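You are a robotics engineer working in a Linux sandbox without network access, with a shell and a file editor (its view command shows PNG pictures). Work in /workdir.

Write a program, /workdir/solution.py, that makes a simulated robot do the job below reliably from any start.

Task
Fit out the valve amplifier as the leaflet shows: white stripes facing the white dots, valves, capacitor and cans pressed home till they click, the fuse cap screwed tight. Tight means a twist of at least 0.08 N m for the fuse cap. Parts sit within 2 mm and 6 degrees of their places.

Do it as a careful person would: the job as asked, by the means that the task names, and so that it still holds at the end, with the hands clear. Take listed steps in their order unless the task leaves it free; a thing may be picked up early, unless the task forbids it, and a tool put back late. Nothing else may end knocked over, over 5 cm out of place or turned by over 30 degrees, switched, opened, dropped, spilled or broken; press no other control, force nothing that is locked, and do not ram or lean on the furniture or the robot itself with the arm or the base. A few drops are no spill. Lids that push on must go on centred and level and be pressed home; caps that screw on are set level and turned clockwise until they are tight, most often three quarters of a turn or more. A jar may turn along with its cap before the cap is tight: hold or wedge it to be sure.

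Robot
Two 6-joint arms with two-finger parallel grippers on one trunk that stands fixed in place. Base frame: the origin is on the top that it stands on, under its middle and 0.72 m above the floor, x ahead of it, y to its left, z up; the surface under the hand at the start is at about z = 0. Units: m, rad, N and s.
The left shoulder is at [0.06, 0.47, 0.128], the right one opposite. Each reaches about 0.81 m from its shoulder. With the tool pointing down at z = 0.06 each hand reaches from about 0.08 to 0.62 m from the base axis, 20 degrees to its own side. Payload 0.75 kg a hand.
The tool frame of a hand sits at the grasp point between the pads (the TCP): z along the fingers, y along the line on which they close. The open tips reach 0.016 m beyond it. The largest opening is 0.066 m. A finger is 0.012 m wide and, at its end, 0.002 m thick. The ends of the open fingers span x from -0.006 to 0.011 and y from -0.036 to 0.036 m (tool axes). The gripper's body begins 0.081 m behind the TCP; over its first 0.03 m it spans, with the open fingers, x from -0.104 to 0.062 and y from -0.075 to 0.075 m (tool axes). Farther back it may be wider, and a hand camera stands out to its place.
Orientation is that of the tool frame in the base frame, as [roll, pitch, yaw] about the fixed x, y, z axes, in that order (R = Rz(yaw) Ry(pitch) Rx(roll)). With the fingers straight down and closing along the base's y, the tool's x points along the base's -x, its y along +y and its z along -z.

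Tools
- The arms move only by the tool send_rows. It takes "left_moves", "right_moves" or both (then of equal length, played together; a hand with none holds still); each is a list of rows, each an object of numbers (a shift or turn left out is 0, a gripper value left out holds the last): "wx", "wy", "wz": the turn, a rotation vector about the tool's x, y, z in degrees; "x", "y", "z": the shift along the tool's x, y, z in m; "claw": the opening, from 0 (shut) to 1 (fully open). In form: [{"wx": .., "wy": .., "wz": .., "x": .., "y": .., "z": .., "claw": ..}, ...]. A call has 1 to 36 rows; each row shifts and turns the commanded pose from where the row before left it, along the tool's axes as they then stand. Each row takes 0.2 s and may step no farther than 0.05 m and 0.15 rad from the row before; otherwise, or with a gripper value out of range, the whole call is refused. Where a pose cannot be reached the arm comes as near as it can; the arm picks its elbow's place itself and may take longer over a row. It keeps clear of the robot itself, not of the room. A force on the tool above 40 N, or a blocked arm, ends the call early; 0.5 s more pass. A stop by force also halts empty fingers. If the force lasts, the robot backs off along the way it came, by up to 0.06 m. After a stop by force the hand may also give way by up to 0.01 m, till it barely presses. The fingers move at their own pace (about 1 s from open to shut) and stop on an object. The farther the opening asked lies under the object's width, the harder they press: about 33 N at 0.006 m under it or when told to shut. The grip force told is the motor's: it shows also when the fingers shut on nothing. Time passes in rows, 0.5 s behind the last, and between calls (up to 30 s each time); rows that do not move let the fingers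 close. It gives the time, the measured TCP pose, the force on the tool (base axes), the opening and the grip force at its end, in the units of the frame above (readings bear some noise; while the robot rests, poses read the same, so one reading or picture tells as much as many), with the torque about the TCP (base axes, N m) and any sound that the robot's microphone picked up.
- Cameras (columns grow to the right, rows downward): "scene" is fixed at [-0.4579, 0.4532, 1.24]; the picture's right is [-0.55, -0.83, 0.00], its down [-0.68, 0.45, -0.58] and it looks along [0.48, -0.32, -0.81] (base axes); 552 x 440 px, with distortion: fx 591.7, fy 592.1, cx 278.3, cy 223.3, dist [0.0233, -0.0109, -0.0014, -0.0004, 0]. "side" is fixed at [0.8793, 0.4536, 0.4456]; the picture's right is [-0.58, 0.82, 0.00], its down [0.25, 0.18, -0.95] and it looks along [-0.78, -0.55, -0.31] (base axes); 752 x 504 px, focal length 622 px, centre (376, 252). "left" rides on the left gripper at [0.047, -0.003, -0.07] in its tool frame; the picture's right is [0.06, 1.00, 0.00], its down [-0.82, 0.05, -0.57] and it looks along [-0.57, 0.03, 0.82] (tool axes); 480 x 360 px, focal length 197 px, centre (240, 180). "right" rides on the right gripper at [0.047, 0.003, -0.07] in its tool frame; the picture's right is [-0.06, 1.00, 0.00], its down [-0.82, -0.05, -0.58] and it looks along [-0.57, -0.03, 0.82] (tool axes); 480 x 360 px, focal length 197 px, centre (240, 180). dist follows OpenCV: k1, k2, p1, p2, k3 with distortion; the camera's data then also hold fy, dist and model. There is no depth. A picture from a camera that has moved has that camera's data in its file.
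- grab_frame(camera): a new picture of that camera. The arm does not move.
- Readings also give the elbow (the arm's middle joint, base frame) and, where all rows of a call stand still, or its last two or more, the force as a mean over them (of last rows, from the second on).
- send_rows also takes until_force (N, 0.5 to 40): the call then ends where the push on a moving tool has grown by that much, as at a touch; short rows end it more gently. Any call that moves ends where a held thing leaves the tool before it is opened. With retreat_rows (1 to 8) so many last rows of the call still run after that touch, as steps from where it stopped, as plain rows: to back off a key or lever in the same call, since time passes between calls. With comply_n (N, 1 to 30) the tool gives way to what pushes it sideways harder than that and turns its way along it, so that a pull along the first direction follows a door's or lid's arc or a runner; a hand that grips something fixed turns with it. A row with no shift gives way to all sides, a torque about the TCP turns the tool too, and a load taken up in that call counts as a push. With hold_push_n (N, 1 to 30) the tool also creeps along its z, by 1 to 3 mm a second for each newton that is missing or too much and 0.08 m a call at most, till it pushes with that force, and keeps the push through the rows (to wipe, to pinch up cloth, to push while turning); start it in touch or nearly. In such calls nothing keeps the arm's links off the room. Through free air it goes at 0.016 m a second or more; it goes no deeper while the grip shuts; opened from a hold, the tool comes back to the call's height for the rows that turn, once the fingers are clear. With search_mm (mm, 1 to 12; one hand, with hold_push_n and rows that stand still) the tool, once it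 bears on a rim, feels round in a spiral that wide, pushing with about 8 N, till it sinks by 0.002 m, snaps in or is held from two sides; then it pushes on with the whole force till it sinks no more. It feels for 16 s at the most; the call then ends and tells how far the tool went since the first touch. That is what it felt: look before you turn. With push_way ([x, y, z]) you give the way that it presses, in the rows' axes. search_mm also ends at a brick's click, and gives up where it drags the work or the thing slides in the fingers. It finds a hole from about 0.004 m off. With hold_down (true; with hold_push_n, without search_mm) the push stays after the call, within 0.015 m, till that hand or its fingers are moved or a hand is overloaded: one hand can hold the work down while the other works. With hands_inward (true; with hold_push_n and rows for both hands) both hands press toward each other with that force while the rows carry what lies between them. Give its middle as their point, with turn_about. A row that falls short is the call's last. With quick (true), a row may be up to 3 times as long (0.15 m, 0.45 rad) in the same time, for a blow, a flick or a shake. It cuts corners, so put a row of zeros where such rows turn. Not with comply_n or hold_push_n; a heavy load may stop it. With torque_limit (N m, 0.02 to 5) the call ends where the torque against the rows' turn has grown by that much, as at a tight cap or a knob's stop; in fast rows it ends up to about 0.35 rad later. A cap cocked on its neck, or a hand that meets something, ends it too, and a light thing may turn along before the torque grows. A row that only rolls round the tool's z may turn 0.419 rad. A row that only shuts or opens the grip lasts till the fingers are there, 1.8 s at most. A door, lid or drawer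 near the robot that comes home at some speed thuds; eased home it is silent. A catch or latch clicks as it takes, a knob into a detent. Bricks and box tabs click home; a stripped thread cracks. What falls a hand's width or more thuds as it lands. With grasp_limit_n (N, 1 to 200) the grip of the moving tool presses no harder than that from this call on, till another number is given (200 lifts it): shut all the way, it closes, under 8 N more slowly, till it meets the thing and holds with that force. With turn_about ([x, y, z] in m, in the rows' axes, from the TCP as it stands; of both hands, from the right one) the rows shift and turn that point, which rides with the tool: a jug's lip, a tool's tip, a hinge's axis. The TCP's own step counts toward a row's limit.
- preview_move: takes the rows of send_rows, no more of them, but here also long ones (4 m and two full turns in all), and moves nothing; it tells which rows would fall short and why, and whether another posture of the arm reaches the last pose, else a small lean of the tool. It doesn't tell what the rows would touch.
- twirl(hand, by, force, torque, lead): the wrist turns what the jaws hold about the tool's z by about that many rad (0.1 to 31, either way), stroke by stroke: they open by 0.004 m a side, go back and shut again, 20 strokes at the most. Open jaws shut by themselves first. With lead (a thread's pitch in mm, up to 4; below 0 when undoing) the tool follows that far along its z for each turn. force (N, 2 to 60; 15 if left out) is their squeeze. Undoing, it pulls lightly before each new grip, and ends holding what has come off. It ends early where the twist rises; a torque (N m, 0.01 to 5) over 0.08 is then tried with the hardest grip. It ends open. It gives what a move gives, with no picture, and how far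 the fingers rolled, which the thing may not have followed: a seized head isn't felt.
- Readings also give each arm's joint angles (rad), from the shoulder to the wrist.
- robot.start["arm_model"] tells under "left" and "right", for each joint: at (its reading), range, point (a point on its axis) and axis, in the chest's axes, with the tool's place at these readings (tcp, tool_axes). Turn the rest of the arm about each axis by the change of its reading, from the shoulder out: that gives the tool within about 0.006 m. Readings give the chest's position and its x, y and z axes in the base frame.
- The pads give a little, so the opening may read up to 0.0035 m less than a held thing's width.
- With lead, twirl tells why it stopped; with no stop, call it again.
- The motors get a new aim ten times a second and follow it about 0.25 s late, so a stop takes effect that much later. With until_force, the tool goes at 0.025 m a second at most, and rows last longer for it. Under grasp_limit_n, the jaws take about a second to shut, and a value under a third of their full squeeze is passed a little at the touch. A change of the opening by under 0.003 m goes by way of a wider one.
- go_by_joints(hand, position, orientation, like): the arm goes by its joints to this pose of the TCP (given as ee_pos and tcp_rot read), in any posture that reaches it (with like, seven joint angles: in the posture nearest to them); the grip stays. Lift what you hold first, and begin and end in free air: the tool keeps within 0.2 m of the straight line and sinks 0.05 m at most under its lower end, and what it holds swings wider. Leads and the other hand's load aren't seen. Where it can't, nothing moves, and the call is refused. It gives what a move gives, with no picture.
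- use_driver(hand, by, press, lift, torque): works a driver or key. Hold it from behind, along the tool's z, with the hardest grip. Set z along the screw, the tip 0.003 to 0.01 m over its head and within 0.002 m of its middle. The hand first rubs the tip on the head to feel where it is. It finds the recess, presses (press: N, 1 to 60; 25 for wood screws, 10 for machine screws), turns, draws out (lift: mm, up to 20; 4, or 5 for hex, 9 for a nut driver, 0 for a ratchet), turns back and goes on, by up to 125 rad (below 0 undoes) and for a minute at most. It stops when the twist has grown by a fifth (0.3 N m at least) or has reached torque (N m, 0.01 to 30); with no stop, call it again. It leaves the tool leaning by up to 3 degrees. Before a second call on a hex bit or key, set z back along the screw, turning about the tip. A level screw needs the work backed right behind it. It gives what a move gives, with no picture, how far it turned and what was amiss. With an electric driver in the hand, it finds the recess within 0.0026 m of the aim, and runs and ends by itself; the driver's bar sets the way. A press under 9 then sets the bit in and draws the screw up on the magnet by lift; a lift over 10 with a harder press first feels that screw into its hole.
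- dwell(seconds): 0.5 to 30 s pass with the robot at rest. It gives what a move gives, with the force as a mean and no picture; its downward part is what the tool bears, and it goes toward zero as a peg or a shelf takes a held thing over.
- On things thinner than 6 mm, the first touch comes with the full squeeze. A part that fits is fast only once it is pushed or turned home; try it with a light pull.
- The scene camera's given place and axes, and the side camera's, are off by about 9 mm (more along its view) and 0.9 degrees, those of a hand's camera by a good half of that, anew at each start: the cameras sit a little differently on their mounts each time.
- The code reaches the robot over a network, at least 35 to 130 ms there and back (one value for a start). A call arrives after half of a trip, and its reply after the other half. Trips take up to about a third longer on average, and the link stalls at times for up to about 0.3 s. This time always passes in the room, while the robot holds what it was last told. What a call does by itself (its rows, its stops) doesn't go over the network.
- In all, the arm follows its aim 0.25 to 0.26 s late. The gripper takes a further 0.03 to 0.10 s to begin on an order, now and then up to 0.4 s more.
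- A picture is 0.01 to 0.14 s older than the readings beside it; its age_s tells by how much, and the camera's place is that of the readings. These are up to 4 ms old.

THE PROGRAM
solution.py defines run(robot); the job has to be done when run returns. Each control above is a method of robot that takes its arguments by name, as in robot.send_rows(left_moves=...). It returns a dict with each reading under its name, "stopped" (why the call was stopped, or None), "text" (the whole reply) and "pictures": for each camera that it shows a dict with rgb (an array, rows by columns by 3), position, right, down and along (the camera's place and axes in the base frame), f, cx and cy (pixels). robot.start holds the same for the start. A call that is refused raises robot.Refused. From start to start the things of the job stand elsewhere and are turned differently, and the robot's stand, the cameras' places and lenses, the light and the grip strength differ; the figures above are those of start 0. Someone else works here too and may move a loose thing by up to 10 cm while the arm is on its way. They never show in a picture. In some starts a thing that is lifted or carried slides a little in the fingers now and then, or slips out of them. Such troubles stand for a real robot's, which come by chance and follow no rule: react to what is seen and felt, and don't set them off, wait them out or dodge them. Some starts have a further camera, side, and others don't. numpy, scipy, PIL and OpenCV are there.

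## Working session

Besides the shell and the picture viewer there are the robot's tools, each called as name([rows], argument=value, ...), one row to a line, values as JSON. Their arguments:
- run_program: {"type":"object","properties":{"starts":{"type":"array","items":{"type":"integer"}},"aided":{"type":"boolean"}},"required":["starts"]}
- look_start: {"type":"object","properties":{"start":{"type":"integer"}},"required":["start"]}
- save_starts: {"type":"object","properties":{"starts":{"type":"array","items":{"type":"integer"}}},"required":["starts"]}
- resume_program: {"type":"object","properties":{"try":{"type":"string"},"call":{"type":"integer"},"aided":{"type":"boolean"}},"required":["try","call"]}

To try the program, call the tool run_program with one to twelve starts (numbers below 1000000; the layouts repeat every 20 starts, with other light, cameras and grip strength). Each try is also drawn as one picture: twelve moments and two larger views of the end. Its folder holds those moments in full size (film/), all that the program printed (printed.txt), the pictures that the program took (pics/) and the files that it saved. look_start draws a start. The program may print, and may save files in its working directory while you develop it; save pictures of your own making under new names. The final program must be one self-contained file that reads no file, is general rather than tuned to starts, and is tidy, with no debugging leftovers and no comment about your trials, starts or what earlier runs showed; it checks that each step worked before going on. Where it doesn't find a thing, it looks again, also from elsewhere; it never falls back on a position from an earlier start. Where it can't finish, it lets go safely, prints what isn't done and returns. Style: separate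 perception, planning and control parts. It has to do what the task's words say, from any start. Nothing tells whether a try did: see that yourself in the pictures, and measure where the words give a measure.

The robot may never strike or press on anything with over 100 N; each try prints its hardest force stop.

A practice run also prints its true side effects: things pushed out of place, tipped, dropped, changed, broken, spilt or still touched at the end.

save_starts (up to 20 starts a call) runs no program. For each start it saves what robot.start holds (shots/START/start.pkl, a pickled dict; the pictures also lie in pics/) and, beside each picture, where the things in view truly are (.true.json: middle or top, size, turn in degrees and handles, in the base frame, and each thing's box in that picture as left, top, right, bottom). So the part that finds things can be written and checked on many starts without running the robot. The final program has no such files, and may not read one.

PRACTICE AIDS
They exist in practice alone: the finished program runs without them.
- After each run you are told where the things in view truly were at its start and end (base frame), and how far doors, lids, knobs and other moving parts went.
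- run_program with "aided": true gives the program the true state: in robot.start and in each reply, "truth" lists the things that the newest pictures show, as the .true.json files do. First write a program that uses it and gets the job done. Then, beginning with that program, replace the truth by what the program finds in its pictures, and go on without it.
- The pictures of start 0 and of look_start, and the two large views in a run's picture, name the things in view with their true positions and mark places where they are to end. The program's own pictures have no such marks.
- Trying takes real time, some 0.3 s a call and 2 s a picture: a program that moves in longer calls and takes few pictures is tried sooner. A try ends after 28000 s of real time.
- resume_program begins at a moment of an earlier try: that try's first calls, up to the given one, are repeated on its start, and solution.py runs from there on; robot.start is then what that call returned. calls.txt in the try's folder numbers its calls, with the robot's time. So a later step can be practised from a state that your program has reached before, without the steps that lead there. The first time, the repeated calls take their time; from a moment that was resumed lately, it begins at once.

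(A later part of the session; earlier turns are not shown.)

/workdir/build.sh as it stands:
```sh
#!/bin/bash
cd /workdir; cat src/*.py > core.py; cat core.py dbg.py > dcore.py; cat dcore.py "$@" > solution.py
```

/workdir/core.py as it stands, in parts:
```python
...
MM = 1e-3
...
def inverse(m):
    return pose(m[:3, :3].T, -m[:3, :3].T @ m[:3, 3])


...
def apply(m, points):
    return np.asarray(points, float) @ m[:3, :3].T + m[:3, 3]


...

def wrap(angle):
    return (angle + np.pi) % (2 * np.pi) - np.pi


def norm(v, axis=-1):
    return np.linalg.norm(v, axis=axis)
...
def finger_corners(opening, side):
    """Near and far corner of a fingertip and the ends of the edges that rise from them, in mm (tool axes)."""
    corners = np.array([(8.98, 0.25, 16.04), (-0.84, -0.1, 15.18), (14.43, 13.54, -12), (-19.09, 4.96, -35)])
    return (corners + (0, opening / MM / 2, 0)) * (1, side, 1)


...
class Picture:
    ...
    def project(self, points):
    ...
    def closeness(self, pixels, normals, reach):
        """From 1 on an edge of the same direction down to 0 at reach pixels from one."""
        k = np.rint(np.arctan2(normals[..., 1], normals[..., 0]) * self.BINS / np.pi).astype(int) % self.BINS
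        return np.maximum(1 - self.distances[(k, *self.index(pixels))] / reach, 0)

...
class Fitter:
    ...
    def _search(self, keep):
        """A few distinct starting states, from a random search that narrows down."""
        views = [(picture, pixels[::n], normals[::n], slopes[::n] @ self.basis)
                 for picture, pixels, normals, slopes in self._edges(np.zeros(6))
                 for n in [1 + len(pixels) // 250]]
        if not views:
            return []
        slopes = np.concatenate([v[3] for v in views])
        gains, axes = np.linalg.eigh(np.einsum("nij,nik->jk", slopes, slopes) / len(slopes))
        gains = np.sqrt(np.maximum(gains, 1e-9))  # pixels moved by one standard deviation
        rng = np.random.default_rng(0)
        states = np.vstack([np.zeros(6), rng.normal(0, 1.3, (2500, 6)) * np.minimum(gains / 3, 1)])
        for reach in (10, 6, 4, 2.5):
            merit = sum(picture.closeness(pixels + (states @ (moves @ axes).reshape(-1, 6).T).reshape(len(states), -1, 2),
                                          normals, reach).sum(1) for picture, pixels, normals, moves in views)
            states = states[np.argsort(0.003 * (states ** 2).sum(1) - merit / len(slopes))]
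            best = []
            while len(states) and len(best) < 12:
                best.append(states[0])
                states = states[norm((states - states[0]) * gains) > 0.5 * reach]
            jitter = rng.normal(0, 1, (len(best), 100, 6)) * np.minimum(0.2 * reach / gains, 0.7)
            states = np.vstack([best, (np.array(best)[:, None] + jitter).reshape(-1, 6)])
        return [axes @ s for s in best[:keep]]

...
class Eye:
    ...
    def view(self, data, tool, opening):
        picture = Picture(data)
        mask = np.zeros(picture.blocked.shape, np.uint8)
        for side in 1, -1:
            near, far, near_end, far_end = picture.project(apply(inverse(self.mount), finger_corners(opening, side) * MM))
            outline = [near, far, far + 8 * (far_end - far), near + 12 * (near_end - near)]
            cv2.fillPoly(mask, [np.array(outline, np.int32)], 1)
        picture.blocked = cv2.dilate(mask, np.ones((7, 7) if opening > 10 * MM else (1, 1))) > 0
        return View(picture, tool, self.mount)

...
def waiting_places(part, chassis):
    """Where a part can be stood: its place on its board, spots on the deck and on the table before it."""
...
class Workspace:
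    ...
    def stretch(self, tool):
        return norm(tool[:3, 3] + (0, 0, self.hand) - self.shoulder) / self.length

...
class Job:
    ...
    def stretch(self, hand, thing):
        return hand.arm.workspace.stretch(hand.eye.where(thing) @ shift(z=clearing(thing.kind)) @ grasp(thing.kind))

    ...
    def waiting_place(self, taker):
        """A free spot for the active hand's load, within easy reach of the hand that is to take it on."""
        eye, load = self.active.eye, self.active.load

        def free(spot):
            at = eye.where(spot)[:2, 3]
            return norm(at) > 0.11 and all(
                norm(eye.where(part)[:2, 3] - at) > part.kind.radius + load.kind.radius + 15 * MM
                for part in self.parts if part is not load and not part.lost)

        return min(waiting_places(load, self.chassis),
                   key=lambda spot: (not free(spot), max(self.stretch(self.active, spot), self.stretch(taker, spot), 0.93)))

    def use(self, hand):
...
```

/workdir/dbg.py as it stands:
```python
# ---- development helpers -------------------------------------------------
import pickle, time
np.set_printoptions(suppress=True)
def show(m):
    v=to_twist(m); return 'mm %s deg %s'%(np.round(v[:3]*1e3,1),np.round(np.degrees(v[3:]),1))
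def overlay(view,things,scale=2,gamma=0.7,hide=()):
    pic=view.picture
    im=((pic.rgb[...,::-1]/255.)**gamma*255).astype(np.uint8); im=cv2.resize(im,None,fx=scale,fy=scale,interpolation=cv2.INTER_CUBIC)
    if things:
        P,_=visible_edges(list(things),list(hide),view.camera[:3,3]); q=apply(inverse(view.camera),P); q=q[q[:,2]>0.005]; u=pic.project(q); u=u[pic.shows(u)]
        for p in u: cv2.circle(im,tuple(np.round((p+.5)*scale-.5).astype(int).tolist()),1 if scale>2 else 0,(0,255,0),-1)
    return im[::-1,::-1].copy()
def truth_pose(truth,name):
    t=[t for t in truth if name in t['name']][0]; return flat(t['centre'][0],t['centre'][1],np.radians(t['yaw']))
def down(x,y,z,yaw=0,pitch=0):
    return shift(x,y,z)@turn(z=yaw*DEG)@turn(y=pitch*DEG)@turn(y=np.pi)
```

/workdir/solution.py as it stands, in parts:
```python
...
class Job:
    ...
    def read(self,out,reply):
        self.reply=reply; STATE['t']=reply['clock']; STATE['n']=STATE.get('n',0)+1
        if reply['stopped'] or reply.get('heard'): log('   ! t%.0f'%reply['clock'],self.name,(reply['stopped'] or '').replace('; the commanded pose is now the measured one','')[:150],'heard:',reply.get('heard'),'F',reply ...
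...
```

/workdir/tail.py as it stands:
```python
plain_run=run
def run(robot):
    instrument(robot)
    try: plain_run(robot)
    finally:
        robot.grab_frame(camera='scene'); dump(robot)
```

```bash
cd /workdir; python3 - <<'E'
import glob
def sub(p,a,b):
    s=open(p).read(); assert a in s,(p,a); open(p,'w').write(s.replace(a,b))
sub('src/10_geometry.py','''def wrap(angle):
    return (angle + np.pi) % (2 * np.pi) - np.pi


''','')
sub('dbg.py','def show(m):','def wrap(angle): return (angle + np.pi) % (2 * np.pi) - np.pi\ndef show(m):')
sub('src/30_picture.py','''            merit = sum(picture.closeness(pixels + (states @ (moves @ axes).reshape(-1, 6).T).reshape(len(states), -1, 2),
                                          normals, reach).sum(1) for picture, pixels, normals, moves in views)
''','''            merit = np.zeros(len(states))
            for picture, pixels, normals, moves in views:
                moved = pixels + (states @ (moves @ axes).reshape(-1, 6).T).reshape(len(states), -1, 2)
                merit += picture.closeness(moved, normals, reach).sum(1)
''')
sub('src/40_scene.py','''            near, far, near_end, far_end = picture.project(apply(inverse(self.mount), finger_corners(opening, side) * MM))
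''','''            corners = apply(inverse(self.mount), finger_corners(opening, side) * MM)
            near, far, near_end, far_end = picture.project(corners)
''')
sub('src/80_job.py','''        return min(waiting_places(load, self.chassis),
                   key=lambda spot: (not free(spot), max(self.stretch(self.active, spot), self.stretch(taker, spot), 0.93)))
''','''        strain = lambda spot: max(self.stretch(self.active, spot), self.stretch(taker, spot), 0.93)
        return min(waiting_places(load, self.chassis), key=lambda spot: (not free(spot), strain(spot)))
''')
fs=sorted(glob.glob('src/*.py'))
for f in fs:
    s=open(f).read().strip('\n')
    open(f,'w').write(s+('\n' if f==fs[-1] else '\n\n\n'))
E
./build.sh; cp core.py solution.py; python3 -c "import solution"; awk 'length>120' solution.py; grep -n "open(\|pickle\|truth" solution.py; wc solution.py; cp -r src src_v3
```

```text
 1382  7781 64021 solution.py
```

run_program(starts=[614321,758862,283143,940584,127465,566906,839287,451728,702349,318990,885071,236512])

```text
start 614321: the program ran to its end; ended at 802 s after 522 calls; force stops 0; side effects: none; picture: runs/023_start614321/film.png
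truly, at the start (base frame, m): amplifier chassis middle [0.193, 0.006, 0.058], turned -81.0 degrees; ceramic fuse middle [0.186, 0.253, 0.025], turned -93.0 degrees; rectifier valve middle [0.325, 0.326, 0.059], turned -53.0 degrees; output valve middle [0.321, 0.246, 0.056], turned -148.0 degrees; output valve middle [0.258, 0.33, 0.056], turned -68.0 degrees; smoothing capacitor middle [0.254, 0.25, 0.038], turned -93.0 degrees; fuse cap middle [0.19, 0.333, 0.022], turned -93.0 degrees; preamp valve middle [0.196, -0.24, 0.037], turned -93.0 degrees; preamp valve middle [0.262, -0.244, 0.037], turned -93.0 degrees; preamp valve middle [0.328, -0.247, 0.037], turned -93.0 degrees; screening can middle [0.192, -0.308, 0.041], turned -93.0 degrees; screening can middle [0.258, -0.312, 0.041], turned -93.0 degrees; screening can middle [0.324, -0.315, 0.041], turned -93.0 degrees; small valve board middle [0.26, -0.278, 0.009], turned -93.0 degrees; large valve board middle [0.256, 0.29, 0.012], turned -93.0 degrees; amplifier leaflet middle [0.499, -0.418, 0.133], turned -85.0 degrees
truly, at the end (base frame, m): amplifier chassis middle [0.193, 0.006, 0.058], turned -81.0 degrees; ceramic fuse middle [0.137, 0.125, 0.072], turned -81.0 degrees; rectifier valve middle [0.224, 0.068, 0.106], turned -81.0 degrees; output valve middle [0.233, 0.012, 0.103], turned -81.0 degrees; output valve middle [0.242, -0.043, 0.103], turned -81.0 degrees; smoothing capacitor middle [0.146, 0.063, 0.085], turned -90.0 degrees; fuse cap middle [0.137, 0.125, 0.08], turned -78.0 degrees; preamp valve middle [0.156, 0.0, 0.086], turned -81.0 degrees; preamp valve middle [0.164, -0.055, 0.086], turned -81.0 degrees; preamp valve middle [0.173, -0.11, 0.086], turned -60.0 degrees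; screening can middle [0.156, 0.0, 0.088], turned -81.0 degrees; screening can middle [0.164, -0.055, 0.088], turned -81.0 degrees; screening can middle [0.173, -0.11, 0.088], turned -81.0 degrees; small valve board middle [0.259, -0.279, 0.009], turned -93.0 degrees; large valve board middle [0.255, 0.291, 0.012], turned -93.0 degrees; amplifier leaflet middle [0.499, -0.418, 0.133], turned -85.0 degrees
Setback: the capacitor doesn't sit in the fingers as it did.
Setback: the capacitor doesn't sit in the fingers as it did.
The amplifier is fitted out.

start 758862: the program ran to its end; ended at 863 s after 539 calls; force stops 0; side effects: none; picture: runs/023_start758862/film.png
truly, at the start (base frame, m): amplifier chassis middle [0.242, -0.094, 0.058], turned -96.0 degrees; ceramic fuse middle [0.183, 0.137, 0.025], turned -90.0 degrees; rectifier valve middle [0.32, 0.216, 0.059], turned -50.0 degrees; output valve middle [0.319, 0.136, 0.056], turned -145.0 degrees; output valve middle [0.252, 0.216, 0.056], turned -65.0 degrees; smoothing capacitor middle [0.251, 0.136, 0.038], turned -90.0 degrees; fuse cap middle [0.184, 0.217, 0.022], turned -90.0 degrees; preamp valve middle [0.196, -0.343, 0.037], turned -86.0 degrees; preamp valve middle [0.261, -0.338, 0.037], turned -86.0 degrees; preamp valve middle [0.327, -0.333, 0.037], turned -86.0 degrees; screening can middle [0.201, -0.411, 0.041], turned -86.0 degrees; screening can middle [0.266, -0.406, 0.041], turned -86.0 degrees; screening can middle [0.332, -0.401, 0.041], turned -86.0 degrees; large valve board middle [0.251, 0.176, 0.012], turned -90.0 degrees; small valve board middle [0.264, -0.372, 0.009], turned -86.0 degrees; amplifier leaflet middle [0.509, -0.442, 0.133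], turned -85.0 degrees
truly, at the end (base frame, m): amplifier chassis middle [0.242, -0.094, 0.058], turned -96.0 degrees; ceramic fuse middle [0.217, 0.036, 0.072], turned -96.0 degrees; rectifier valve middle [0.288, -0.042, 0.106], turned -96.0 degrees; output valve middle [0.281, -0.098, 0.103], turned -96.0 degrees; output valve middle [0.275, -0.154, 0.103], turned -96.0 degrees; smoothing capacitor middle [0.212, -0.026, 0.085], turned -96.0 degrees; fuse cap middle [0.218, 0.036, 0.08], turned -92.0 degrees; preamp valve middle [0.204, -0.089, 0.086], turned -96.0 degrees; preamp valve middle [0.198, -0.145, 0.086], turned -96.0 degrees; preamp valve middle [0.192, -0.201, 0.086], turned -96.0 degrees; screening can middle [0.204, -0.089, 0.088], turned -96.0 degrees; screening can middle [0.198, -0.145, 0.088], turned -96.0 degrees; screening can middle [0.192, -0.201, 0.088], turned -96.0 degrees; small valve board middle [0.261, -0.374, 0.009], turned -85.0 degrees; large valve board middle [0.249, 0.18, 0.012], turned -91.0 degrees; amplifier leaflet middle [0.509, -0.442, 0.133], turned -85.0 degrees
The amplifier is fitted out.

start 283143: the program ran to its end; ended at 731 s after 454 calls; force stops 0; side effects: none; picture: runs/023_start283143/film.png
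truly, at the start (base frame, m): amplifier chassis middle [0.172, -0.006, 0.058], turned -81.0 degrees; ceramic fuse middle [0.177, 0.256, 0.025], turned -94.0 degrees; rectifier valve middle [0.319, 0.325, 0.059], turned -54.0 degrees; output valve middle [0.313, 0.245, 0.056], turned -149.0 degrees; output valve middle [0.251, 0.33, 0.056], turned -69.0 degrees; smoothing capacitor middle [0.245, 0.25, 0.038], turned -94.0 degrees; fuse cap middle [0.183, 0.335, 0.022], turned -94.0 degrees; preamp valve middle [0.194, -0.236, 0.037], turned -90.0 degrees; preamp valve middle [0.26, -0.236, 0.037], turned -90.0 degrees; preamp valve middle [0.326, -0.236, 0.037], turned -90.0 degrees; screening can middle [0.194, -0.304, 0.041], turned -90.0 degrees; screening can middle [0.26, -0.304, 0.041], turned -90.0 degrees; screening can middle [0.326, -0.304, 0.041], turned -90.0 degrees; large valve board middle [0.248, 0.29, 0.012], turned -94.0 degrees; small valve board middle [0.26, -0.27, 0.009], turned -90.0 degrees; amplifier leaflet middle [0.504, -0.467, 0.133], turned -94.0 degrees
truly, at the end (base frame, m): amplifier chassis middle [0.172, -0.006, 0.058], turned -81.0 degrees; ceramic fuse middle [0.115, 0.113, 0.072], turned -81.0 degrees; rectifier valve middle [0.203, 0.056, 0.106], turned -82.0 degrees; output valve middle [0.212, 0.0, 0.103], turned -82.0 degrees; output valve middle [0.22, -0.055, 0.103], turned -81.0 degrees; smoothing capacitor middle [0.125, 0.052, 0.085], turned -81.0 degrees; fuse cap middle [0.115, 0.113, 0.08], turned -79.0 degrees; preamp valve middle [0.135, -0.012, 0.086], turned -81.0 degrees; preamp valve middle [0.143, -0.067, 0.086], turned -81.0 degrees; preamp valve middle [0.152, -0.122, 0.086], turned -80.0 degrees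; screening can middle [0.135, -0.012, 0.088], turned -81.0 degrees; screening can middle [0.143, -0.067, 0.088], turned -81.0 degrees; screening can middle [0.152, -0.122, 0.088], turned -81.0 degrees; small valve board middle [0.259, -0.272, 0.009], turned -89.0 degrees; large valve board middle [0.246, 0.292, 0.012], turned -95.0 degrees; amplifier leaflet middle [0.504, -0.467, 0.133], turned -94.0 degrees
The amplifier is fitted out.

start 940584: the program ran to its end; ended at 880 s after 559 calls; force stops 0; side effects: none; picture: runs/023_start940584/film.png
truly, at the start (base frame, m): amplifier chassis middle [0.241, -0.053, 0.058], turned -101.0 degrees; rectifier valve middle [0.388, 0.274, 0.059], turned -55.0 degrees; output valve middle [0.381, 0.194, 0.056], turned -150.0 degrees; output valve middle [0.321, 0.28, 0.056], turned -70.0 degrees; smoothing capacitor middle [0.313, 0.201, 0.038], turned -95.0 degrees; fuse cap middle [0.253, 0.286, 0.022], turned -95.0 degrees; preamp valve middle [0.252, -0.284, 0.037], turned -91.0 degrees; preamp valve middle [0.318, -0.285, 0.037], turned -91.0 degrees; preamp valve middle [0.384, -0.286, 0.037], turned -91.0 degrees; screening can middle [0.251, -0.352, 0.041], turned -91.0 degrees; screening can middle [0.317, -0.353, 0.041], turned -91.0 degrees; screening can middle [0.383, -0.354, 0.041], turned -91.0 degrees; large valve board middle [0.317, 0.24, 0.012], turned -95.0 degrees; small valve board middle [0.318, -0.319, 0.009], turned -91.0 degrees; amplifier leaflet middle [0.569, -0.421, 0.133], turned -95.0 degrees
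truly, at the end (base frame, m): amplifier chassis middle [0.241, -0.053, 0.058], turned -101.0 degrees; rectifier valve middle [0.291, -0.006, 0.106], turned -102.0 degrees; output valve middle [0.28, -0.061, 0.103], turned -101.0 degrees; output valve middle [0.269, -0.116, 0.103], turned -101.0 degrees; smoothing capacitor middle [0.216, 0.017, 0.085], turned -101.0 degrees; fuse cap middle [0.228, 0.078, 0.08], turned -109.0 degrees; preamp valve middle [0.203, -0.046, 0.086], turned -101.0 degrees; preamp valve middle [0.193, -0.101, 0.086], turned -101.0 degrees; preamp valve middle [0.182, -0.156, 0.086], turned -101.0 degrees; screening can middle [0.203, -0.046, 0.088], turned -101.0 degrees; screening can middle [0.193, -0.101, 0.088], turned -101.0 degrees; screening can middle [0.182, -0.156, 0.088], turned -95.0 degrees; small valve board middle [0.316, -0.321, 0.009], turned -90.0 degrees; large valve board middle [0.312, 0.245, 0.012], turned -94.0 degrees; amplifier leaflet middle [0.569, -0.421, 0.133], turned -95.0 degrees
Setback: the fuse cap isn't where it was.
The amplifier is fitted out.

start 127465: the program ran to its end; ended at 851 s after 526 calls; force stops 0; side effects: none; picture: runs/023_start127465/film.png
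truly, at the start (base frame, m): amplifier chassis middle [0.238, -0.092, 0.058], turned -92.0 degrees; rectifier valve middle [0.328, 0.22, 0.059], turned -50.0 degrees; output valve middle [0.328, 0.14, 0.056], turned -145.0 degrees; output valve middle [0.26, 0.22, 0.056], turned -65.0 degrees; smoothing capacitor middle [0.26, 0.14, 0.038], turned -90.0 degrees; fuse cap middle [0.192, 0.22, 0.022], turned -90.0 degrees; preamp valve middle [0.21, -0.343, 0.037], turned -100.0 degrees; preamp valve middle [0.275, -0.354, 0.037], turned -100.0 degrees; preamp valve middle [0.34, -0.365, 0.037], turned -100.0 degrees; screening can middle [0.199, -0.41, 0.041], turned -100.0 degrees; screening can middle [0.264, -0.421, 0.041], turned -100.0 degrees; screening can middle [0.329, -0.432, 0.041], turned -100.0 degrees; small valve board middle [0.27, -0.387, 0.009], turned -100.0 degrees; amplifier leaflet middle [0.519, -0.45, 0.133], turned -87.0 degrees; large valve board middle [0.26, 0.18, 0.012], turned -90.0 degrees
truly, at the end (base frame, m): amplifier chassis middle [0.238, -0.092, 0.058], turned -92.0 degrees; rectifier valve middle [0.279, -0.037, 0.106], turned -92.0 degrees; output valve middle [0.278, -0.093, 0.103], turned -92.0 degrees; output valve middle [0.276, -0.149, 0.103], turned -91.0 degrees; smoothing capacitor middle [0.202, -0.027, 0.085], turned -92.0 degrees; fuse cap middle [0.204, 0.035, 0.08], turned -88.0 degrees; preamp valve middle [0.2, -0.091, 0.086], turned -92.0 degrees; preamp valve middle [0.198, -0.147, 0.086], turned -92.0 degrees; preamp valve middle [0.197, -0.203, 0.086], turned -92.0 degrees; screening can middle [0.2, -0.091, 0.088], turned -92.0 degrees; screening can middle [0.198, -0.147, 0.088], turned -91.0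 degrees; screening can middle [0.197, -0.203, 0.088], turned -91.0 degrees; small valve board middle [0.269, -0.388, 0.009], turned -100.0 degrees; large valve board middle [0.258, 0.184, 0.012], turned -89.0 degrees; amplifier leaflet middle [0.519, -0.45, 0.133], turned -87.0 degrees
The amplifier is fitted out.

start 566906: the program ran to its end; ended at 720 s after 459 calls; force stops 0; side effects: none; picture: runs/023_start566906/film.png
truly, at the start (base frame, m): amplifier chassis middle [0.256, 0.002, 0.058], turned -81.0 degrees; ceramic fuse middle [0.181, 0.242, 0.025], turned -87.0 degrees; rectifier valve middle [0.312, 0.329, 0.059], turned -47.0 degrees; output valve middle [0.317, 0.249, 0.056], turned -142.0 degrees; output valve middle [0.244, 0.325, 0.056], turned -62.0 degrees; smoothing capacitor middle [0.249, 0.246, 0.038], turned -87.0 degrees; fuse cap middle [0.176, 0.322, 0.022], turned -87.0 degrees; preamp valve middle [0.194, -0.236, 0.037], turned -90.0 degrees; preamp valve middle [0.26, -0.236, 0.037], turned -90.0 degrees; preamp valve middle [0.326, -0.236, 0.037], turned -90.0 degrees; screening can middle [0.194, -0.304, 0.041], turned -90.0 degrees; screening can middle [0.26, -0.304, 0.041], turned -90.0 degrees; screening can middle [0.326, -0.304, 0.041], turned -90.0 degrees; small valve board middle [0.26, -0.27, 0.009], turned -90.0 degrees; large valve board middle [0.247, 0.285, 0.012], turned -87.0 degrees; amplifier leaflet middle [0.487, -0.461, 0.133], turned -88.0 degrees
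truly, at the end (base frame, m): amplifier chassis middle [0.256, 0.002, 0.058], turned -81.0 degrees; ceramic fuse middle [0.199, 0.121, 0.072], turned -82.0 degrees; rectifier valve middle [0.287, 0.063, 0.106], turned -82.0 degrees; output valve middle [0.295, 0.008, 0.103], turned -82.0 degrees; output valve middle [0.304, -0.048, 0.103], turned -81.0 degrees; smoothing capacitor middle [0.209, 0.059, 0.085], turned -81.0 degrees; fuse cap middle [0.199, 0.121, 0.08], turned -78.0 degrees; preamp valve middle [0.218, -0.004, 0.086], turned -81.0 degrees; preamp valve middle [0.226, -0.059, 0.086], turned -81.0 degrees; preamp valve middle [0.235, -0.115, 0.086], turned -81.0 degrees; screening can middle [0.218, -0.004, 0.088], turned -82.0 degrees; screening can middle [0.226, -0.059, 0.088], turned -81.0 degrees; screening can middle [0.235, -0.115, 0.088], turned -81.0 degrees; large valve board middle [0.244, 0.288, 0.012], turned -87.0 degrees; small valve board middle [0.257, -0.273, 0.009], turned -89.0 degrees; amplifier leaflet middle [0.487, -0.461, 0.133], turned -88.0 degrees
The amplifier is fitted out.

start 839287: the program ran to its end; ended at 787 s after 470 calls; force stops 0; side effects: none; picture: runs/023_start839287/film.png
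truly, at the start (base frame, m): amplifier chassis middle [0.176, -0.003, 0.058], turned -82.0 degrees; ceramic fuse middle [0.193, 0.242, 0.025], turned -92.0 degrees; rectifier valve middle [0.333, 0.316, 0.059], turned -52.0 degrees; output valve middle [0.329, 0.236, 0.056], turned -147.0 degrees; output valve middle [0.265, 0.319, 0.056], turned -67.0 degrees; smoothing capacitor middle [0.261, 0.239, 0.038], turned -92.0 degrees; fuse cap middle [0.197, 0.322, 0.022], turned -92.0 degrees; preamp valve middle [0.205, -0.24, 0.037], turned -91.0 degrees; preamp valve middle [0.271, -0.241, 0.037], turned -91.0 degrees; preamp valve middle [0.337, -0.243, 0.037], turned -91.0 degrees; screening can middle [0.203, -0.308, 0.041], turned -91.0 degrees; screening can middle [0.269, -0.309, 0.041], turned -91.0 degrees; screening can middle [0.335, -0.31, 0.041], turned -91.0 degrees; small valve board middle [0.27, -0.275, 0.009], turned -91.0 degrees; large valve board middle [0.263, 0.279, 0.012], turned -92.0 degrees
truly, at the end (base frame, m): amplifier chassis middle [0.176, -0.003, 0.058], turned -82.0 degrees; ceramic fuse middle [0.122, 0.116, 0.072], turned -68.0 degrees; rectifier valve middle [0.208, 0.058, 0.106], turned -82.0 degrees; output valve middle [0.216, 0.002, 0.103], turned -82.0 degrees; output valve middle [0.224, -0.053, 0.103], turned -82.0 degrees; smoothing capacitor middle [0.13, 0.055, 0.085], turned -82.0 degrees; fuse cap middle [0.121, 0.116, 0.08], turned -80.0 degrees; preamp valve middle [0.139, -0.009, 0.086], turned -82.0 degrees; preamp valve middle [0.146, -0.064, 0.086], turned -82.0 degrees; preamp valve middle [0.154, -0.12, 0.086], turned -81.0 degrees; screening can middle [0.139, -0.009, 0.088], turned -82.0 degrees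; screening can middle [0.146, -0.064, 0.088], turned -82.0 degrees; screening can middle [0.154, -0.12, 0.088], turned -82.0 degrees; large valve board middle [0.26, 0.282, 0.012], turned -93.0 degrees; small valve board middle [0.268, -0.278, 0.009], turned -90.0 degrees; amplifier leaflet middle [0.53, -0.437, 0.133], turned -89.0 degrees
The amplifier is fitted out.

start 451728: the program ran to its end; ended at 805 s after 504 calls; force stops 0; side effects: none; picture: runs/023_start451728/film.png
truly, at the start (base frame, m): amplifier chassis middle [0.193, 0.007, 0.058], turned -100.0 degrees; ceramic fuse middle [0.188, 0.256, 0.025], turned -95.0 degrees; rectifier valve middle [0.33, 0.325, 0.059], turned -55.0 degrees; output valve middle [0.323, 0.245, 0.056], turned -150.0 degrees; output valve middle [0.262, 0.33, 0.056], turned -70.0 degrees; smoothing capacitor middle [0.256, 0.251, 0.038], turned -95.0 degrees; fuse cap middle [0.194, 0.336, 0.022], turned -95.0 degrees; preamp valve middle [0.194, -0.236, 0.037], turned -90.0 degrees; preamp valve middle [0.26, -0.236, 0.037], turned -90.0 degrees; preamp valve middle [0.326, -0.236, 0.037], turned -90.0 degrees; screening can middle [0.194, -0.304, 0.041], turned -90.0 degrees; screening can middle [0.26, -0.304, 0.041], turned -90.0 degrees; screening can middle [0.326, -0.304, 0.041], turned -90.0 degrees; large valve board middle [0.259, 0.29, 0.012], turned -95.0 degrees; small valve board middle [0.26, -0.27, 0.009], turned -90.0 degrees
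truly, at the end (base frame, m): amplifier chassis middle [0.193, 0.007, 0.058], turned -100.0 degrees; ceramic fuse middle [0.177, 0.138, 0.072], turned -119.0 degrees; rectifier valve middle [0.242, 0.055, 0.106], turned -100.0 degrees; output valve middle [0.232, 0.0, 0.103], turned -100.0 degrees; output valve middle [0.223, -0.055, 0.103], turned -100.0 degrees; smoothing capacitor middle [0.167, 0.076, 0.086], turned -100.0 degrees; fuse cap middle [0.177, 0.138, 0.08], turned -95.0 degrees; preamp valve middle [0.155, 0.013, 0.086], turned -100.0 degrees; preamp valve middle [0.146, -0.042, 0.086], turned -91.0 degrees; preamp valve middle [0.136, -0.097, 0.086], turned -100.0 degrees; screening can middle [0.155, 0.013, 0.088], turned -100.0 degrees; screening can middle [0.146, -0.042, 0.088], turned -100.0 degrees; screening can middle [0.136, -0.097, 0.088], turned -100.0 degrees; large valve board middle [0.258, 0.292, 0.012], turned -95.0 degrees; small valve board middle [0.259, -0.272, 0.009], turned -89.0 degrees; amplifier leaflet middle [0.483, -0.453, 0.133], turned -89.0 degrees
Setback: stopped in row 1 (left hand): the held thing left the tool; the commanded pose is now the measured one.
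The amplifier is fitted out.

start 702349: the program ran to its end; ended at 765 s after 478 calls; force stops 0; side effects: none; picture: runs/023_start702349/film.png
truly, at the start (base frame, m): amplifier chassis middle [0.19, -0.046, 0.058], turned -85.0 degrees; ceramic fuse middle [0.192, 0.19, 0.025], turned -90.0 degrees; rectifier valve middle [0.328, 0.27, 0.059], turned -50.0 degrees; output valve middle [0.328, 0.19, 0.056], turned -145.0 degrees; output valve middle [0.26, 0.27, 0.056], turned -65.0 degrees; smoothing capacitor middle [0.26, 0.19, 0.038], turned -90.0 degrees; fuse cap middle [0.192, 0.27, 0.022], turned -90.0 degrees; preamp valve middle [0.212, -0.298, 0.037], turned -92.0 degrees; preamp valve middle [0.278, -0.3, 0.037], turned -92.0 degrees; preamp valve middle [0.344, -0.302, 0.037], turned -92.0 degrees; screening can middle [0.21, -0.366, 0.041], turned -92.0 degrees; screening can middle [0.276, -0.368, 0.041], turned -92.0 degrees; screening can middle [0.342, -0.37, 0.041], turned -92.0 degrees; large valve board middle [0.26, 0.23, 0.012], turned -90.0 degrees; small valve board middle [0.277, -0.334, 0.009], turned -92.0 degrees; amplifier leaflet middle [0.514, -0.428, 0.133], turned -92.0 degrees
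truly, at the end (base frame, m): amplifier chassis middle [0.19, -0.046, 0.058], turned -85.0 degrees; ceramic fuse middle [0.14, 0.076, 0.072], turned -84.0 degrees; rectifier valve middle [0.225, 0.014, 0.106], turned -84.0 degrees; output valve middle [0.23, -0.042, 0.103], turned -85.0 degrees; output valve middle [0.235, -0.098, 0.103], turned -85.0 degrees; smoothing capacitor middle [0.146, 0.014, 0.086], turned -84.0 degrees; fuse cap middle [0.141, 0.076, 0.08], turned -81.0 degrees; preamp valve middle [0.152, -0.049, 0.086], turned -72.0 degrees; preamp valve middle [0.157, -0.105, 0.086], turned -85.0 degrees; screening can middle [0.152, -0.049, 0.088], turned -85.0 degrees; screening can middle [0.157, -0.105, 0.088], turned -85.0 degrees; screening can middle [0.162, -0.161, 0.088], turned -80.0 degrees; small valve board middle [0.273, -0.339, 0.009], turned -90.0 degrees; large valve board middle [0.259, 0.231, 0.012], turned -90.0 degrees; amplifier leaflet middle [0.514, -0.428, 0.133], turned -92.0 degrees
The amplifier is fitted out.

start 318990: the program ran to its end; ended at 820 s after 519 calls; force stops 0; side effects: none; picture: runs/023_start318990/film.png
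truly, at the start (base frame, m): amplifier chassis middle [0.234, -0.059, 0.058], turned -95.0 degrees; ceramic fuse middle [0.179, 0.222, 0.025], turned -106.0 degrees; rectifier valve middle [0.332, 0.261, 0.059], turned -66.0 degrees; output valve middle [0.31, 0.184, 0.056], turned -161.0 degrees; output valve middle [0.267, 0.28, 0.056], turned -81.0 degrees; smoothing capacitor middle [0.245, 0.203, 0.038], turned -106.0 degrees; fuse cap middle [0.202, 0.299, 0.022], turned -106.0 degrees; preamp valve middle [0.26, -0.286, 0.037], turned -90.0 degrees; preamp valve middle [0.326, -0.286, 0.037], turned -90.0 degrees; screening can middle [0.194, -0.354, 0.041], turned -90.0 degrees; screening can middle [0.26, -0.354, 0.041], turned -90.0 degrees; screening can middle [0.326, -0.354, 0.041], turned -90.0 degrees; amplifier leaflet middle [0.501, -0.387, 0.133], turned -92.0 degrees; small valve board middle [0.26, -0.32, 0.009], turned -90.0 degrees; large valve board middle [0.256, 0.241, 0.012], turned -106.0 degrees
truly, at the end (base frame, m): amplifier chassis middle [0.234, -0.06, 0.058], turned -95.0 degrees; ceramic fuse middle [0.208, 0.069, 0.072], turned -96.0 degrees; rectifier valve middle [0.279, -0.008, 0.106], turned -95.0 degrees; output valve middle [0.274, -0.063, 0.103], turned -95.0 degrees; output valve middle [0.269, -0.119, 0.103], turned -95.0 degrees; smoothing capacitor middle [0.202, 0.008, 0.085], turned -86.0 degrees; fuse cap middle [0.208, 0.069, 0.08], turned -94.0 degrees; preamp valve middle [0.191, -0.112, 0.086], turned -93.0 degrees; screening can middle [0.196, -0.056, 0.088], turned -95.0 degrees; screening can middle [0.191, -0.112, 0.088], turned -95.0 degrees; screening can middle [0.186, -0.167, 0.088], turned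 -95.0 degrees; small valve board middle [0.257, -0.322, 0.009], turned -89.0 degrees; large valve board middle [0.255, 0.243, 0.012], turned -107.0 degrees; amplifier leaflet middle [0.501, -0.387, 0.133], turned -92.0 degrees
Setback: the capacitor isn't where it was.
The amplifier is fitted out.

start 885071: the program ran to its end; ended at 738 s after 474 calls; force stops 0; side effects: none; picture: runs/023_start885071/film.png
truly, at the start (base frame, m): amplifier chassis middle [0.256, -0.002, 0.058], turned -85.0 degrees; ceramic fuse middle [0.189, 0.254, 0.025], turned -94.0 degrees; rectifier valve middle [0.331, 0.324, 0.059], turned -54.0 degrees; output valve middle [0.325, 0.244, 0.056], turned -149.0 degrees; output valve middle [0.263, 0.329, 0.056], turned -69.0 degrees; smoothing capacitor middle [0.257, 0.249, 0.038], turned -94.0 degrees; fuse cap middle [0.195, 0.334, 0.022], turned -94.0 degrees; preamp valve middle [0.204, -0.244, 0.037], turned -99.0 degrees; preamp valve middle [0.269, -0.255, 0.037], turned -99.0 degrees; preamp valve middle [0.334, -0.266, 0.037], turned -99.0 degrees; screening can middle [0.193, -0.311, 0.041], turned -99.0 degrees; screening can middle [0.258, -0.322, 0.041], turned -99.0 degrees; screening can middle [0.323, -0.333, 0.041], turned -99.0 degrees; small valve board middle [0.263, -0.288, 0.009], turned -99.0 degrees; large valve board middle [0.26, 0.289, 0.012], turned -94.0 degrees; amplifier leaflet middle [0.499, -0.456, 0.133], turned -92.0 degrees
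truly, at the end (base frame, m): amplifier chassis middle [0.256, -0.002, 0.058], turned -85.0 degrees; ceramic fuse middle [0.207, 0.12, 0.072], turned -85.0 degrees; rectifier valve middle [0.291, 0.058, 0.106], turned -85.0 degrees; output valve middle [0.296, 0.002, 0.103], turned -85.0 degrees; output valve middle [0.301, -0.054, 0.103], turned -85.0 degrees; smoothing capacitor middle [0.213, 0.059, 0.085], turned -85.0 degrees; fuse cap middle [0.207, 0.12, 0.08], turned -83.0 degrees; preamp valve middle [0.218, -0.005, 0.086], turned -85.0 degrees; preamp valve middle [0.223, -0.061, 0.086], turned -106.0 degrees; preamp valve middle [0.228, -0.117, 0.086], turned -85.0 degrees; screening can middle [0.218, -0.005, 0.088], turned -85.0 degrees; screening can middle [0.223, -0.061, 0.088], turned -74.0 degrees; screening can middle [0.228, -0.117, 0.088], turned -79.0 degrees; small valve board middle [0.262, -0.29, 0.009], turned -99.0 degrees; large valve board middle [0.258, 0.291, 0.012], turned -95.0 degrees; amplifier leaflet middle [0.499, -0.456, 0.133], turned -92.0 degrees
The amplifier is fitted out.

start 236512: the program ran to its end; ended at 752 s after 467 calls; force stops 0; side effects: none; picture: runs/023_start236512/film.png
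truly, at the start (base frame, m): amplifier chassis middle [0.228, 0.01, 0.058], turned -89.0 degrees; ceramic fuse middle [0.197, 0.243, 0.025], turned -93.0 degrees; rectifier valve middle [0.337, 0.315, 0.059], turned -53.0 degrees; output valve middle [0.333, 0.235, 0.056], turned -148.0 degrees; output valve middle [0.27, 0.319, 0.056], turned -68.0 degrees; smoothing capacitor middle [0.265, 0.239, 0.038], turned -93.0 degrees; fuse cap middle [0.202, 0.323, 0.022], turned -93.0 degrees; preamp valve middle [0.201, -0.246, 0.037], turned -96.0 degrees; preamp valve middle [0.266, -0.253, 0.037], turned -96.0 degrees; preamp valve middle [0.332, -0.26, 0.037], turned -96.0 degrees; screening can middle [0.194, -0.314, 0.041], turned -96.0 degrees; screening can middle [0.259, -0.321, 0.041], turned -96.0 degrees; screening can middle [0.325, -0.328, 0.041], turned -96.0 degrees; large valve board middle [0.267, 0.279, 0.012], turned -93.0 degrees; small valve board middle [0.263, -0.287, 0.009], turned -96.0 degrees; amplifier leaflet middle [0.532, -0.437, 0.133], turned -88.0 degrees
truly, at the end (base frame, m): amplifier chassis middle [0.228, 0.01, 0.058], turned -89.0 degrees; ceramic fuse middle [0.188, 0.136, 0.072], turned -90.0 degrees; rectifier valve middle [0.267, 0.066, 0.106], turned -89.0 degrees; output valve middle [0.268, 0.01, 0.103], turned -89.0 degrees; output valve middle [0.269, -0.046, 0.103], turned -89.0 degrees; smoothing capacitor middle [0.189, 0.073, 0.085], turned -90.0 degrees; fuse cap middle [0.188, 0.135, 0.08], turned -88.0 degrees; preamp valve middle [0.191, -0.047, 0.086], turned -89.0 degrees; preamp valve middle [0.192, -0.103, 0.086], turned -89.0 degrees; screening can middle [0.19, 0.009, 0.088], turned -89.0 degrees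; screening can middle [0.191, -0.047, 0.088], turned -89.0 degrees; screening can middle [0.192, -0.103, 0.088], turned -89.0 degrees; large valve board middle [0.266, 0.28, 0.012], turned -94.0 degrees; small valve board middle [0.262, -0.289, 0.009], turned -95.0 degrees; amplifier leaflet middle [0.532, -0.437, 0.133], turned -88.0 degrees
The amplifier is fitted out.
```

```bash
cd /workdir; ./build.sh instr.py tail.py; grep -n -i -B3 -A6 "left the tool" runs/023_start451728/calls.txt | cut -c1-200 | head -30; head -5 runs/023_start451728/calls.txt | cut -c1-200
```

```text
1 2.7 s send_rows
2 5.3 s send_rows
3 6.1 s send_rows
4 6.2 s grab_frame
5 8.4 s send_rows
```

run_program(starts=[614321,451728], aided=true)

```text
start 614321: the program ran to its end; ended at 730 s after 482 calls; force stops 0; side effects: none; picture: runs/024_start614321/film.png
truly, at the start (base frame, m): amplifier chassis middle [0.193, 0.006, 0.058], turned -81.0 degrees; ceramic fuse middle [0.186, 0.253, 0.025], turned -93.0 degrees; rectifier valve middle [0.325, 0.326, 0.059], turned -53.0 degrees; output valve middle [0.321, 0.246, 0.056], turned -148.0 degrees; output valve middle [0.258, 0.33, 0.056], turned -68.0 degrees; smoothing capacitor middle [0.254, 0.25, 0.038], turned -93.0 degrees; fuse cap middle [0.19, 0.333, 0.022], turned -93.0 degrees; preamp valve middle [0.196, -0.24, 0.037], turned -93.0 degrees; preamp valve middle [0.262, -0.244, 0.037], turned -93.0 degrees; preamp valve middle [0.328, -0.247, 0.037], turned -93.0 degrees; screening can middle [0.192, -0.308, 0.041], turned -93.0 degrees; screening can middle [0.258, -0.312, 0.041], turned -93.0 degrees; screening can middle [0.324, -0.315, 0.041], turned -93.0 degrees; small valve board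 middle [0.26, -0.278, 0.009], turned -93.0 degrees; large valve board middle [0.256, 0.29, 0.012], turned -93.0 degrees; amplifier leaflet middle [0.499, -0.418, 0.133], turned -85.0 degrees
truly, at the end (base frame, m): amplifier chassis middle [0.193, 0.006, 0.058], turned -81.0 degrees; ceramic fuse middle [0.137, 0.125, 0.072], turned -103.0 degrees; rectifier valve middle [0.224, 0.068, 0.106], turned -81.0 degrees; output valve middle [0.233, 0.012, 0.103], turned -81.0 degrees; output valve middle [0.241, -0.043, 0.103], turned -81.0 degrees; smoothing capacitor middle [0.146, 0.064, 0.085], turned -81.0 degrees; fuse cap middle [0.137, 0.125, 0.08], turned -81.0 degrees; preamp valve middle [0.156, 0.0, 0.086], turned -81.0 degrees; preamp valve middle [0.164, -0.055, 0.086], turned -81.0 degrees; preamp valve middle [0.173, -0.11, 0.086], turned -61.0 degrees; screening can middle [0.156, 0.0, 0.088], turned -75.0 degrees; screening can middle [0.164, -0.055, 0.088], turned -81.0 degrees; screening can middle [0.173, -0.11, 0.088], turned -81.0 degrees; small valve board middle [0.26, -0.278, 0.009], turned -93.0 degrees; large valve board middle [0.255, 0.29, 0.012], turned -93.0 degrees; amplifier leaflet middle [0.499, -0.418, 0.133], turned -85.0 degrees
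The amplifier is fitted out.

start 451728: the program ran to its end; ended at 759 s after 482 calls; force stops 0; side effects: none; picture: runs/024_start451728/film.png
truly, at the start (base frame, m): amplifier chassis middle [0.193, 0.007, 0.058], turned -100.0 degrees; ceramic fuse middle [0.188, 0.256, 0.025], turned -95.0 degrees; rectifier valve middle [0.33, 0.325, 0.059], turned -55.0 degrees; output valve middle [0.323, 0.245, 0.056], turned -150.0 degrees; output valve middle [0.262, 0.33, 0.056], turned -70.0 degrees; smoothing capacitor middle [0.256, 0.251, 0.038], turned -95.0 degrees; fuse cap middle [0.194, 0.336, 0.022], turned -95.0 degrees; preamp valve middle [0.194, -0.236, 0.037], turned -90.0 degrees; preamp valve middle [0.26, -0.236, 0.037], turned -90.0 degrees; preamp valve middle [0.326, -0.236, 0.037], turned -90.0 degrees; screening can middle [0.194, -0.304, 0.041], turned -90.0 degrees; screening can middle [0.26, -0.304, 0.041], turned -90.0 degrees; screening can middle [0.326, -0.304, 0.041], turned -90.0 degrees; large valve board middle [0.259, 0.29, 0.012], turned -95.0 degrees; small valve board middle [0.26, -0.27, 0.009], turned -90.0 degrees
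truly, at the end (base frame, m): amplifier chassis middle [0.193, 0.007, 0.058], turned -100.0 degrees; ceramic fuse middle [0.177, 0.137, 0.072], turned -100.0 degrees; rectifier valve middle [0.242, 0.056, 0.106], turned -100.0 degrees; output valve middle [0.232, 0.0, 0.103], turned -99.0 degrees; output valve middle [0.223, -0.055, 0.103], turned -100.0 degrees; smoothing capacitor middle [0.166, 0.077, 0.085], turned -100.0 degrees; fuse cap middle [0.177, 0.138, 0.08], turned -95.0 degrees; preamp valve middle [0.155, 0.014, 0.086], turned -100.0 degrees; preamp valve middle [0.146, -0.042, 0.086], turned -100.0 degrees; preamp valve middle [0.136, -0.097, 0.086], turned -99.0 degrees; screening can middle [0.155, 0.014, 0.088], turned -100.0 degrees; screening can middle [0.146, -0.042, 0.088], turned -94.0 degrees; screening can middle [0.136, -0.097, 0.088], turned -100.0 degrees; large valve board middle [0.258, 0.291, 0.012], turned -95.0 degrees; small valve board middle [0.259, -0.271, 0.009], turned -90.0 degrees; amplifier leaflet middle [0.483, -0.453, 0.133], turned -89.0 degrees
The amplifier is fitted out.
```

```bash
cd /workdir; ls runs/023_start614321/pics | wc -l; ls runs/023_start614321/pics | grep png | tr '\n' ' '; echo; grep -n grab_frame runs/023_start614321/calls.txt | awk '{printf "%s:%s ", NR, $2}'; echo; echo; ls runs/023_start451728/pics | grep png | tr '\n' ' '; grep -n grab_frame runs/023_start451728/calls.txt | awk '{printf "%s:%s ", NR, $2}'; grep "^==" runs/024_start614321/log.txt | tr '\n' ' ' | cut -c1-1500
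```

```text
198
000_left.png 000_right.png 000_scene.png 000_side.png 005_right.png 008_right.png 012_right.png 014_right.png 017_right.png 022_left.png 026_left.png 029_left.png 032_left.png 035_left.png 038_left.png 043_left.png 055_left.png 058_left.png 069_left.png 074_left.png 078_left.png 087_left.png 093_left.png 110_left.png 115_left.png 118_left.png 125_left.png 129_left.png 144_left.png 150_right.png 155_right.png 164_right.png 168_right.png 176_right.png 182_left.png 185_left.png 192_left.png 196_left.png 202_left.png 206_left.png 209_left.png 213_left.png 217_left.png 228_left.png 231_left.png 244_left.png 249_left.png 252_left.png 257_left.png 260_left.png 273_left.png 276_left.png 279_left.png 282_left.png 288_left.png 291_left.png 299_left.png 306_left.png 310_left.png 319_left.png 331_left.png 339_left.png 346_left.png 357_left.png 367_left.png 378_left.png 387_right.png 390_right.png 400_right.png 402_right.png 413_right.png 417_right.png 420_right.png 425_right.png 427_right.png 436_right.png 440_right.png 443_right.png 449_right.png 452_right.png 461_right.png 465_right.png 468_right.png 474_right.png 478_right.png 489_right.png 498_right.png 502_right.png 505_right.png 512_right.png 515_right.png 521_right.png 530_right.png 535_right.png 538_right.png 544_right.png 547_right.png 554_right.png 565_right.png 
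1:5.8 2:8.8 3:12.1 4:15.5 5:25.4 6:38.1 7:41.1 8:45.1 9:49.7 10:62.5 11:77.6 12:83.9 13:97.7 14:102.0 15:112.0 16:121.0 17:126.3 18:138.4 19:145.9 20:161.4 21:170.7 22:175.3 23:186.5 24:192.3 25:207.8 26:220.8 27:226.2 28:237.3 29:242.4 30:251.3 31:262.1 32:266.4 33:276.1 34:281.3 35:289.9 36:296.3 37:300.4 38:307.2 39:312.8 40:326.2 41:331.5 42:344.8 43:354.6 44:358.4 45:366.0 46:370.8 47:384.6 48:390.4 49:396.4 50:399.9 51:409.0 52:413.5 53:421.7 54:430.8 55:438.7 56:451.0 57:467.1 58:479.7 59:490.7 60:506.7 61:521.2 62:535.6 63:549.1 64:553.1 65:566.1 66:569.1 67:579.4 68:588.5 69:592.6 70:601.0 71:605.0 72:614.2 73:622.8 74:626.5 75:635.6 76:640.2 77:649.2 78:657.5 79:661.5 80:671.4 81:676.9 82:688.0 83:698.4 84:708.5 85:711.8 86:721.4 87:725.9 88:733.6 89:744.0 90:753.9 91:757.3 92:766.4 93:771.2 94:779.9 95:791.8 

000_left.png 000_right.png 000_scene.png 000_side.png 005_right.png 008_right.png 012_right.png 014_right.png 017_right.png 022_left.png 026_left.png 029_left.png 032_left.png 035_left.png 038_left.png 043_left.png 052_left.png 057_left.png 067_left.png 072_left.png 075_left.png 081_left.png 090_left.png 095_left.png 111_left.png 116_left.png 119_left.png 126_left.png 131_left.png 142_left.png 148_right.png 152_right.png 163_right.png 168_right.png 180_right.png 185_left.png 189_left.png 196_left.png 200_left.png 214_left.png 218_left.png 221_left.png 232_left.png 235_left.png 237_left.png 240_left.png 245_left.png 249_left.png 262_left.png 266_left.png 268_left.png 271_left.png 277_left.png 280_left.png 286_left.png 292_left.png 297_left.png 306_left.png 316_left.png 324_left.png 334_left.png 343_left.png 352_left.png 360_left.png 369_right.png 372_right.png 378_right.png 381_right.png 386_right.png 391_right.png 394_right.png 401_right.png 404_right.png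 414_right.png 418_right.png 421_right.png 431_right.png 435_right.png 443_right.png 447_right.png 450_right.png 456_right.png 461_right.png 472_right.png 481_right.png 485_right.png 489_right.png 494_right.png 497_right.png 504_right.png 514_right.png 519_right.png 522_right.png 528_right.png 531_right.png 538_right.png 548_right.png 1:6.2 2:9.4 3:12.7 4:16.3 5:27.6 6:41.6 7:44.7 8:48.3 9:52.6 10:65.8 11:79.9 12:86.7 13:98.9 14:105.0 15:115.1 16:124.0 17:128.5 18:135.6 19:148.3 20:154.9 21:170.5 22:179.8 23:184.6 24:195.5 25:202.4 26:215.1 27:227.8 28:233.7 29:246.3 30:252.8 31:265.2 32:276.1 33:280.3 34:291.1 35:296.6 36:311.5 37:320.3 38:324.1 39:337.9 40:348.1 41:351.7 42:354.8 43:362.5 44:367.4 45:383.1 46:388.3 47:394.3 48:398.2 49:407.1 50:410.6 51:417.8 52:425.9 53:434.5 54:449.0 55:462.4 56:475.0 57:488.9 58:503.2 59:516.2 60:528.6 61:541.8 62:546.0 63:555.9 64:560.4 65:567.0 66:576.5 67:580.7 68:591.7 69:597.1 70:607.5 71:616.4 72:620.1 73:634.0 74:638.7 75:648.2 76:657.3 77:661.1 78:671.1 79:677.1 80:690.1 81:700.7 82:710.2 83:714.0 84:723.0 85:727.3 86:736.5 87:747.5 88:757.5 89:761.3 90:770.9 91:775.8 92:784.7 93:794.8 == t61 left pick rectifier == t86 left carry rectifier == t94 left insert rectifier == t102 left let_go rectifier == t107 left pick output valve == t122 left carry middle output valve == t130 left insert middle output valve == t145 left let_go output valve == t150 left pick output valve == t165 left carry waiting output valve == t169 left insert waiting output valve == t190 left let_go output valve == t199 right pick output valve == t213 right carry right output valve == t219 right insert right output valve == t229 right let_go output valve == t237 left pick capacitor == t250 left carry capacitor == t254 left insert capacitor == t270 left let_go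 capacitor == t276 left pick fuse == t289 left carry fuse == t292 left insert fuse == t313 left let_go fuse == t318 left pick fuse cap == t332 left carry fuse cap == t335 left insert fuse cap == t356 left screw fuse cap == t462 left let_go fuse cap == t468 right pick preamp valve == t483 right carry left preamp valve == t487 right insert left preamp valve == t498 right let_go preamp valve == t502 right pick preamp valve == t514 right carry middle preamp valve == t518 right insert middle preamp valve == t535 right let_go preamp valve == t540 right pick preamp valve == t556 right carry right preamp valve == t559 right insert right preamp valve == t573 right let_go preamp valve == t578 right pick can == t590 right carry left can == t594 right insert left can == t623 right let_go can == t629 right pick can == t643 right carry middle can ==
```

```bash
cd /workdir; cat > mp.py <<'E'
# montage of a run's own pictures: python3 mp.py RUN cols scale n1 n2 ...
import sys,glob,cv2,numpy as np
run,c,s=sys.argv[1],int(sys.argv[2]),float(sys.argv[3]); ims=[]
for n in sys.argv[4:]:
    f=glob.glob(f'runs/{run}/pics/{int(n):03d}_*.png')[0]; im=cv2.imread(f)[::-1,::-1]
    im=((im/255.)**0.75*255).astype(np.uint8); im=cv2.resize(im,None,fx=s,fy=s,interpolation=cv2.INTER_AREA if s<1 else cv2.INTER_CUBIC); cv2.putText(im,n,(3,14),0,0.5,(0,255,255),1); ims.append(im)
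while len(ims)%c: ims.append(ims[0]*0)
cv2.imwrite('v/a.png',np.vstack([np.hstack(ims[i:i+c]) for i in range(0,len(ims),c)]))
E
python3 mp.py 023_start614321 4 0.8 182 185 192 196 202 206 209 213 217 228 231 244; cp v/a.png v/b.png;  python3 mp.py 023_start451728 4 0.8 218 221 232 235 237 240 245 249 262 266 268 271
```

```text
(no output)
```

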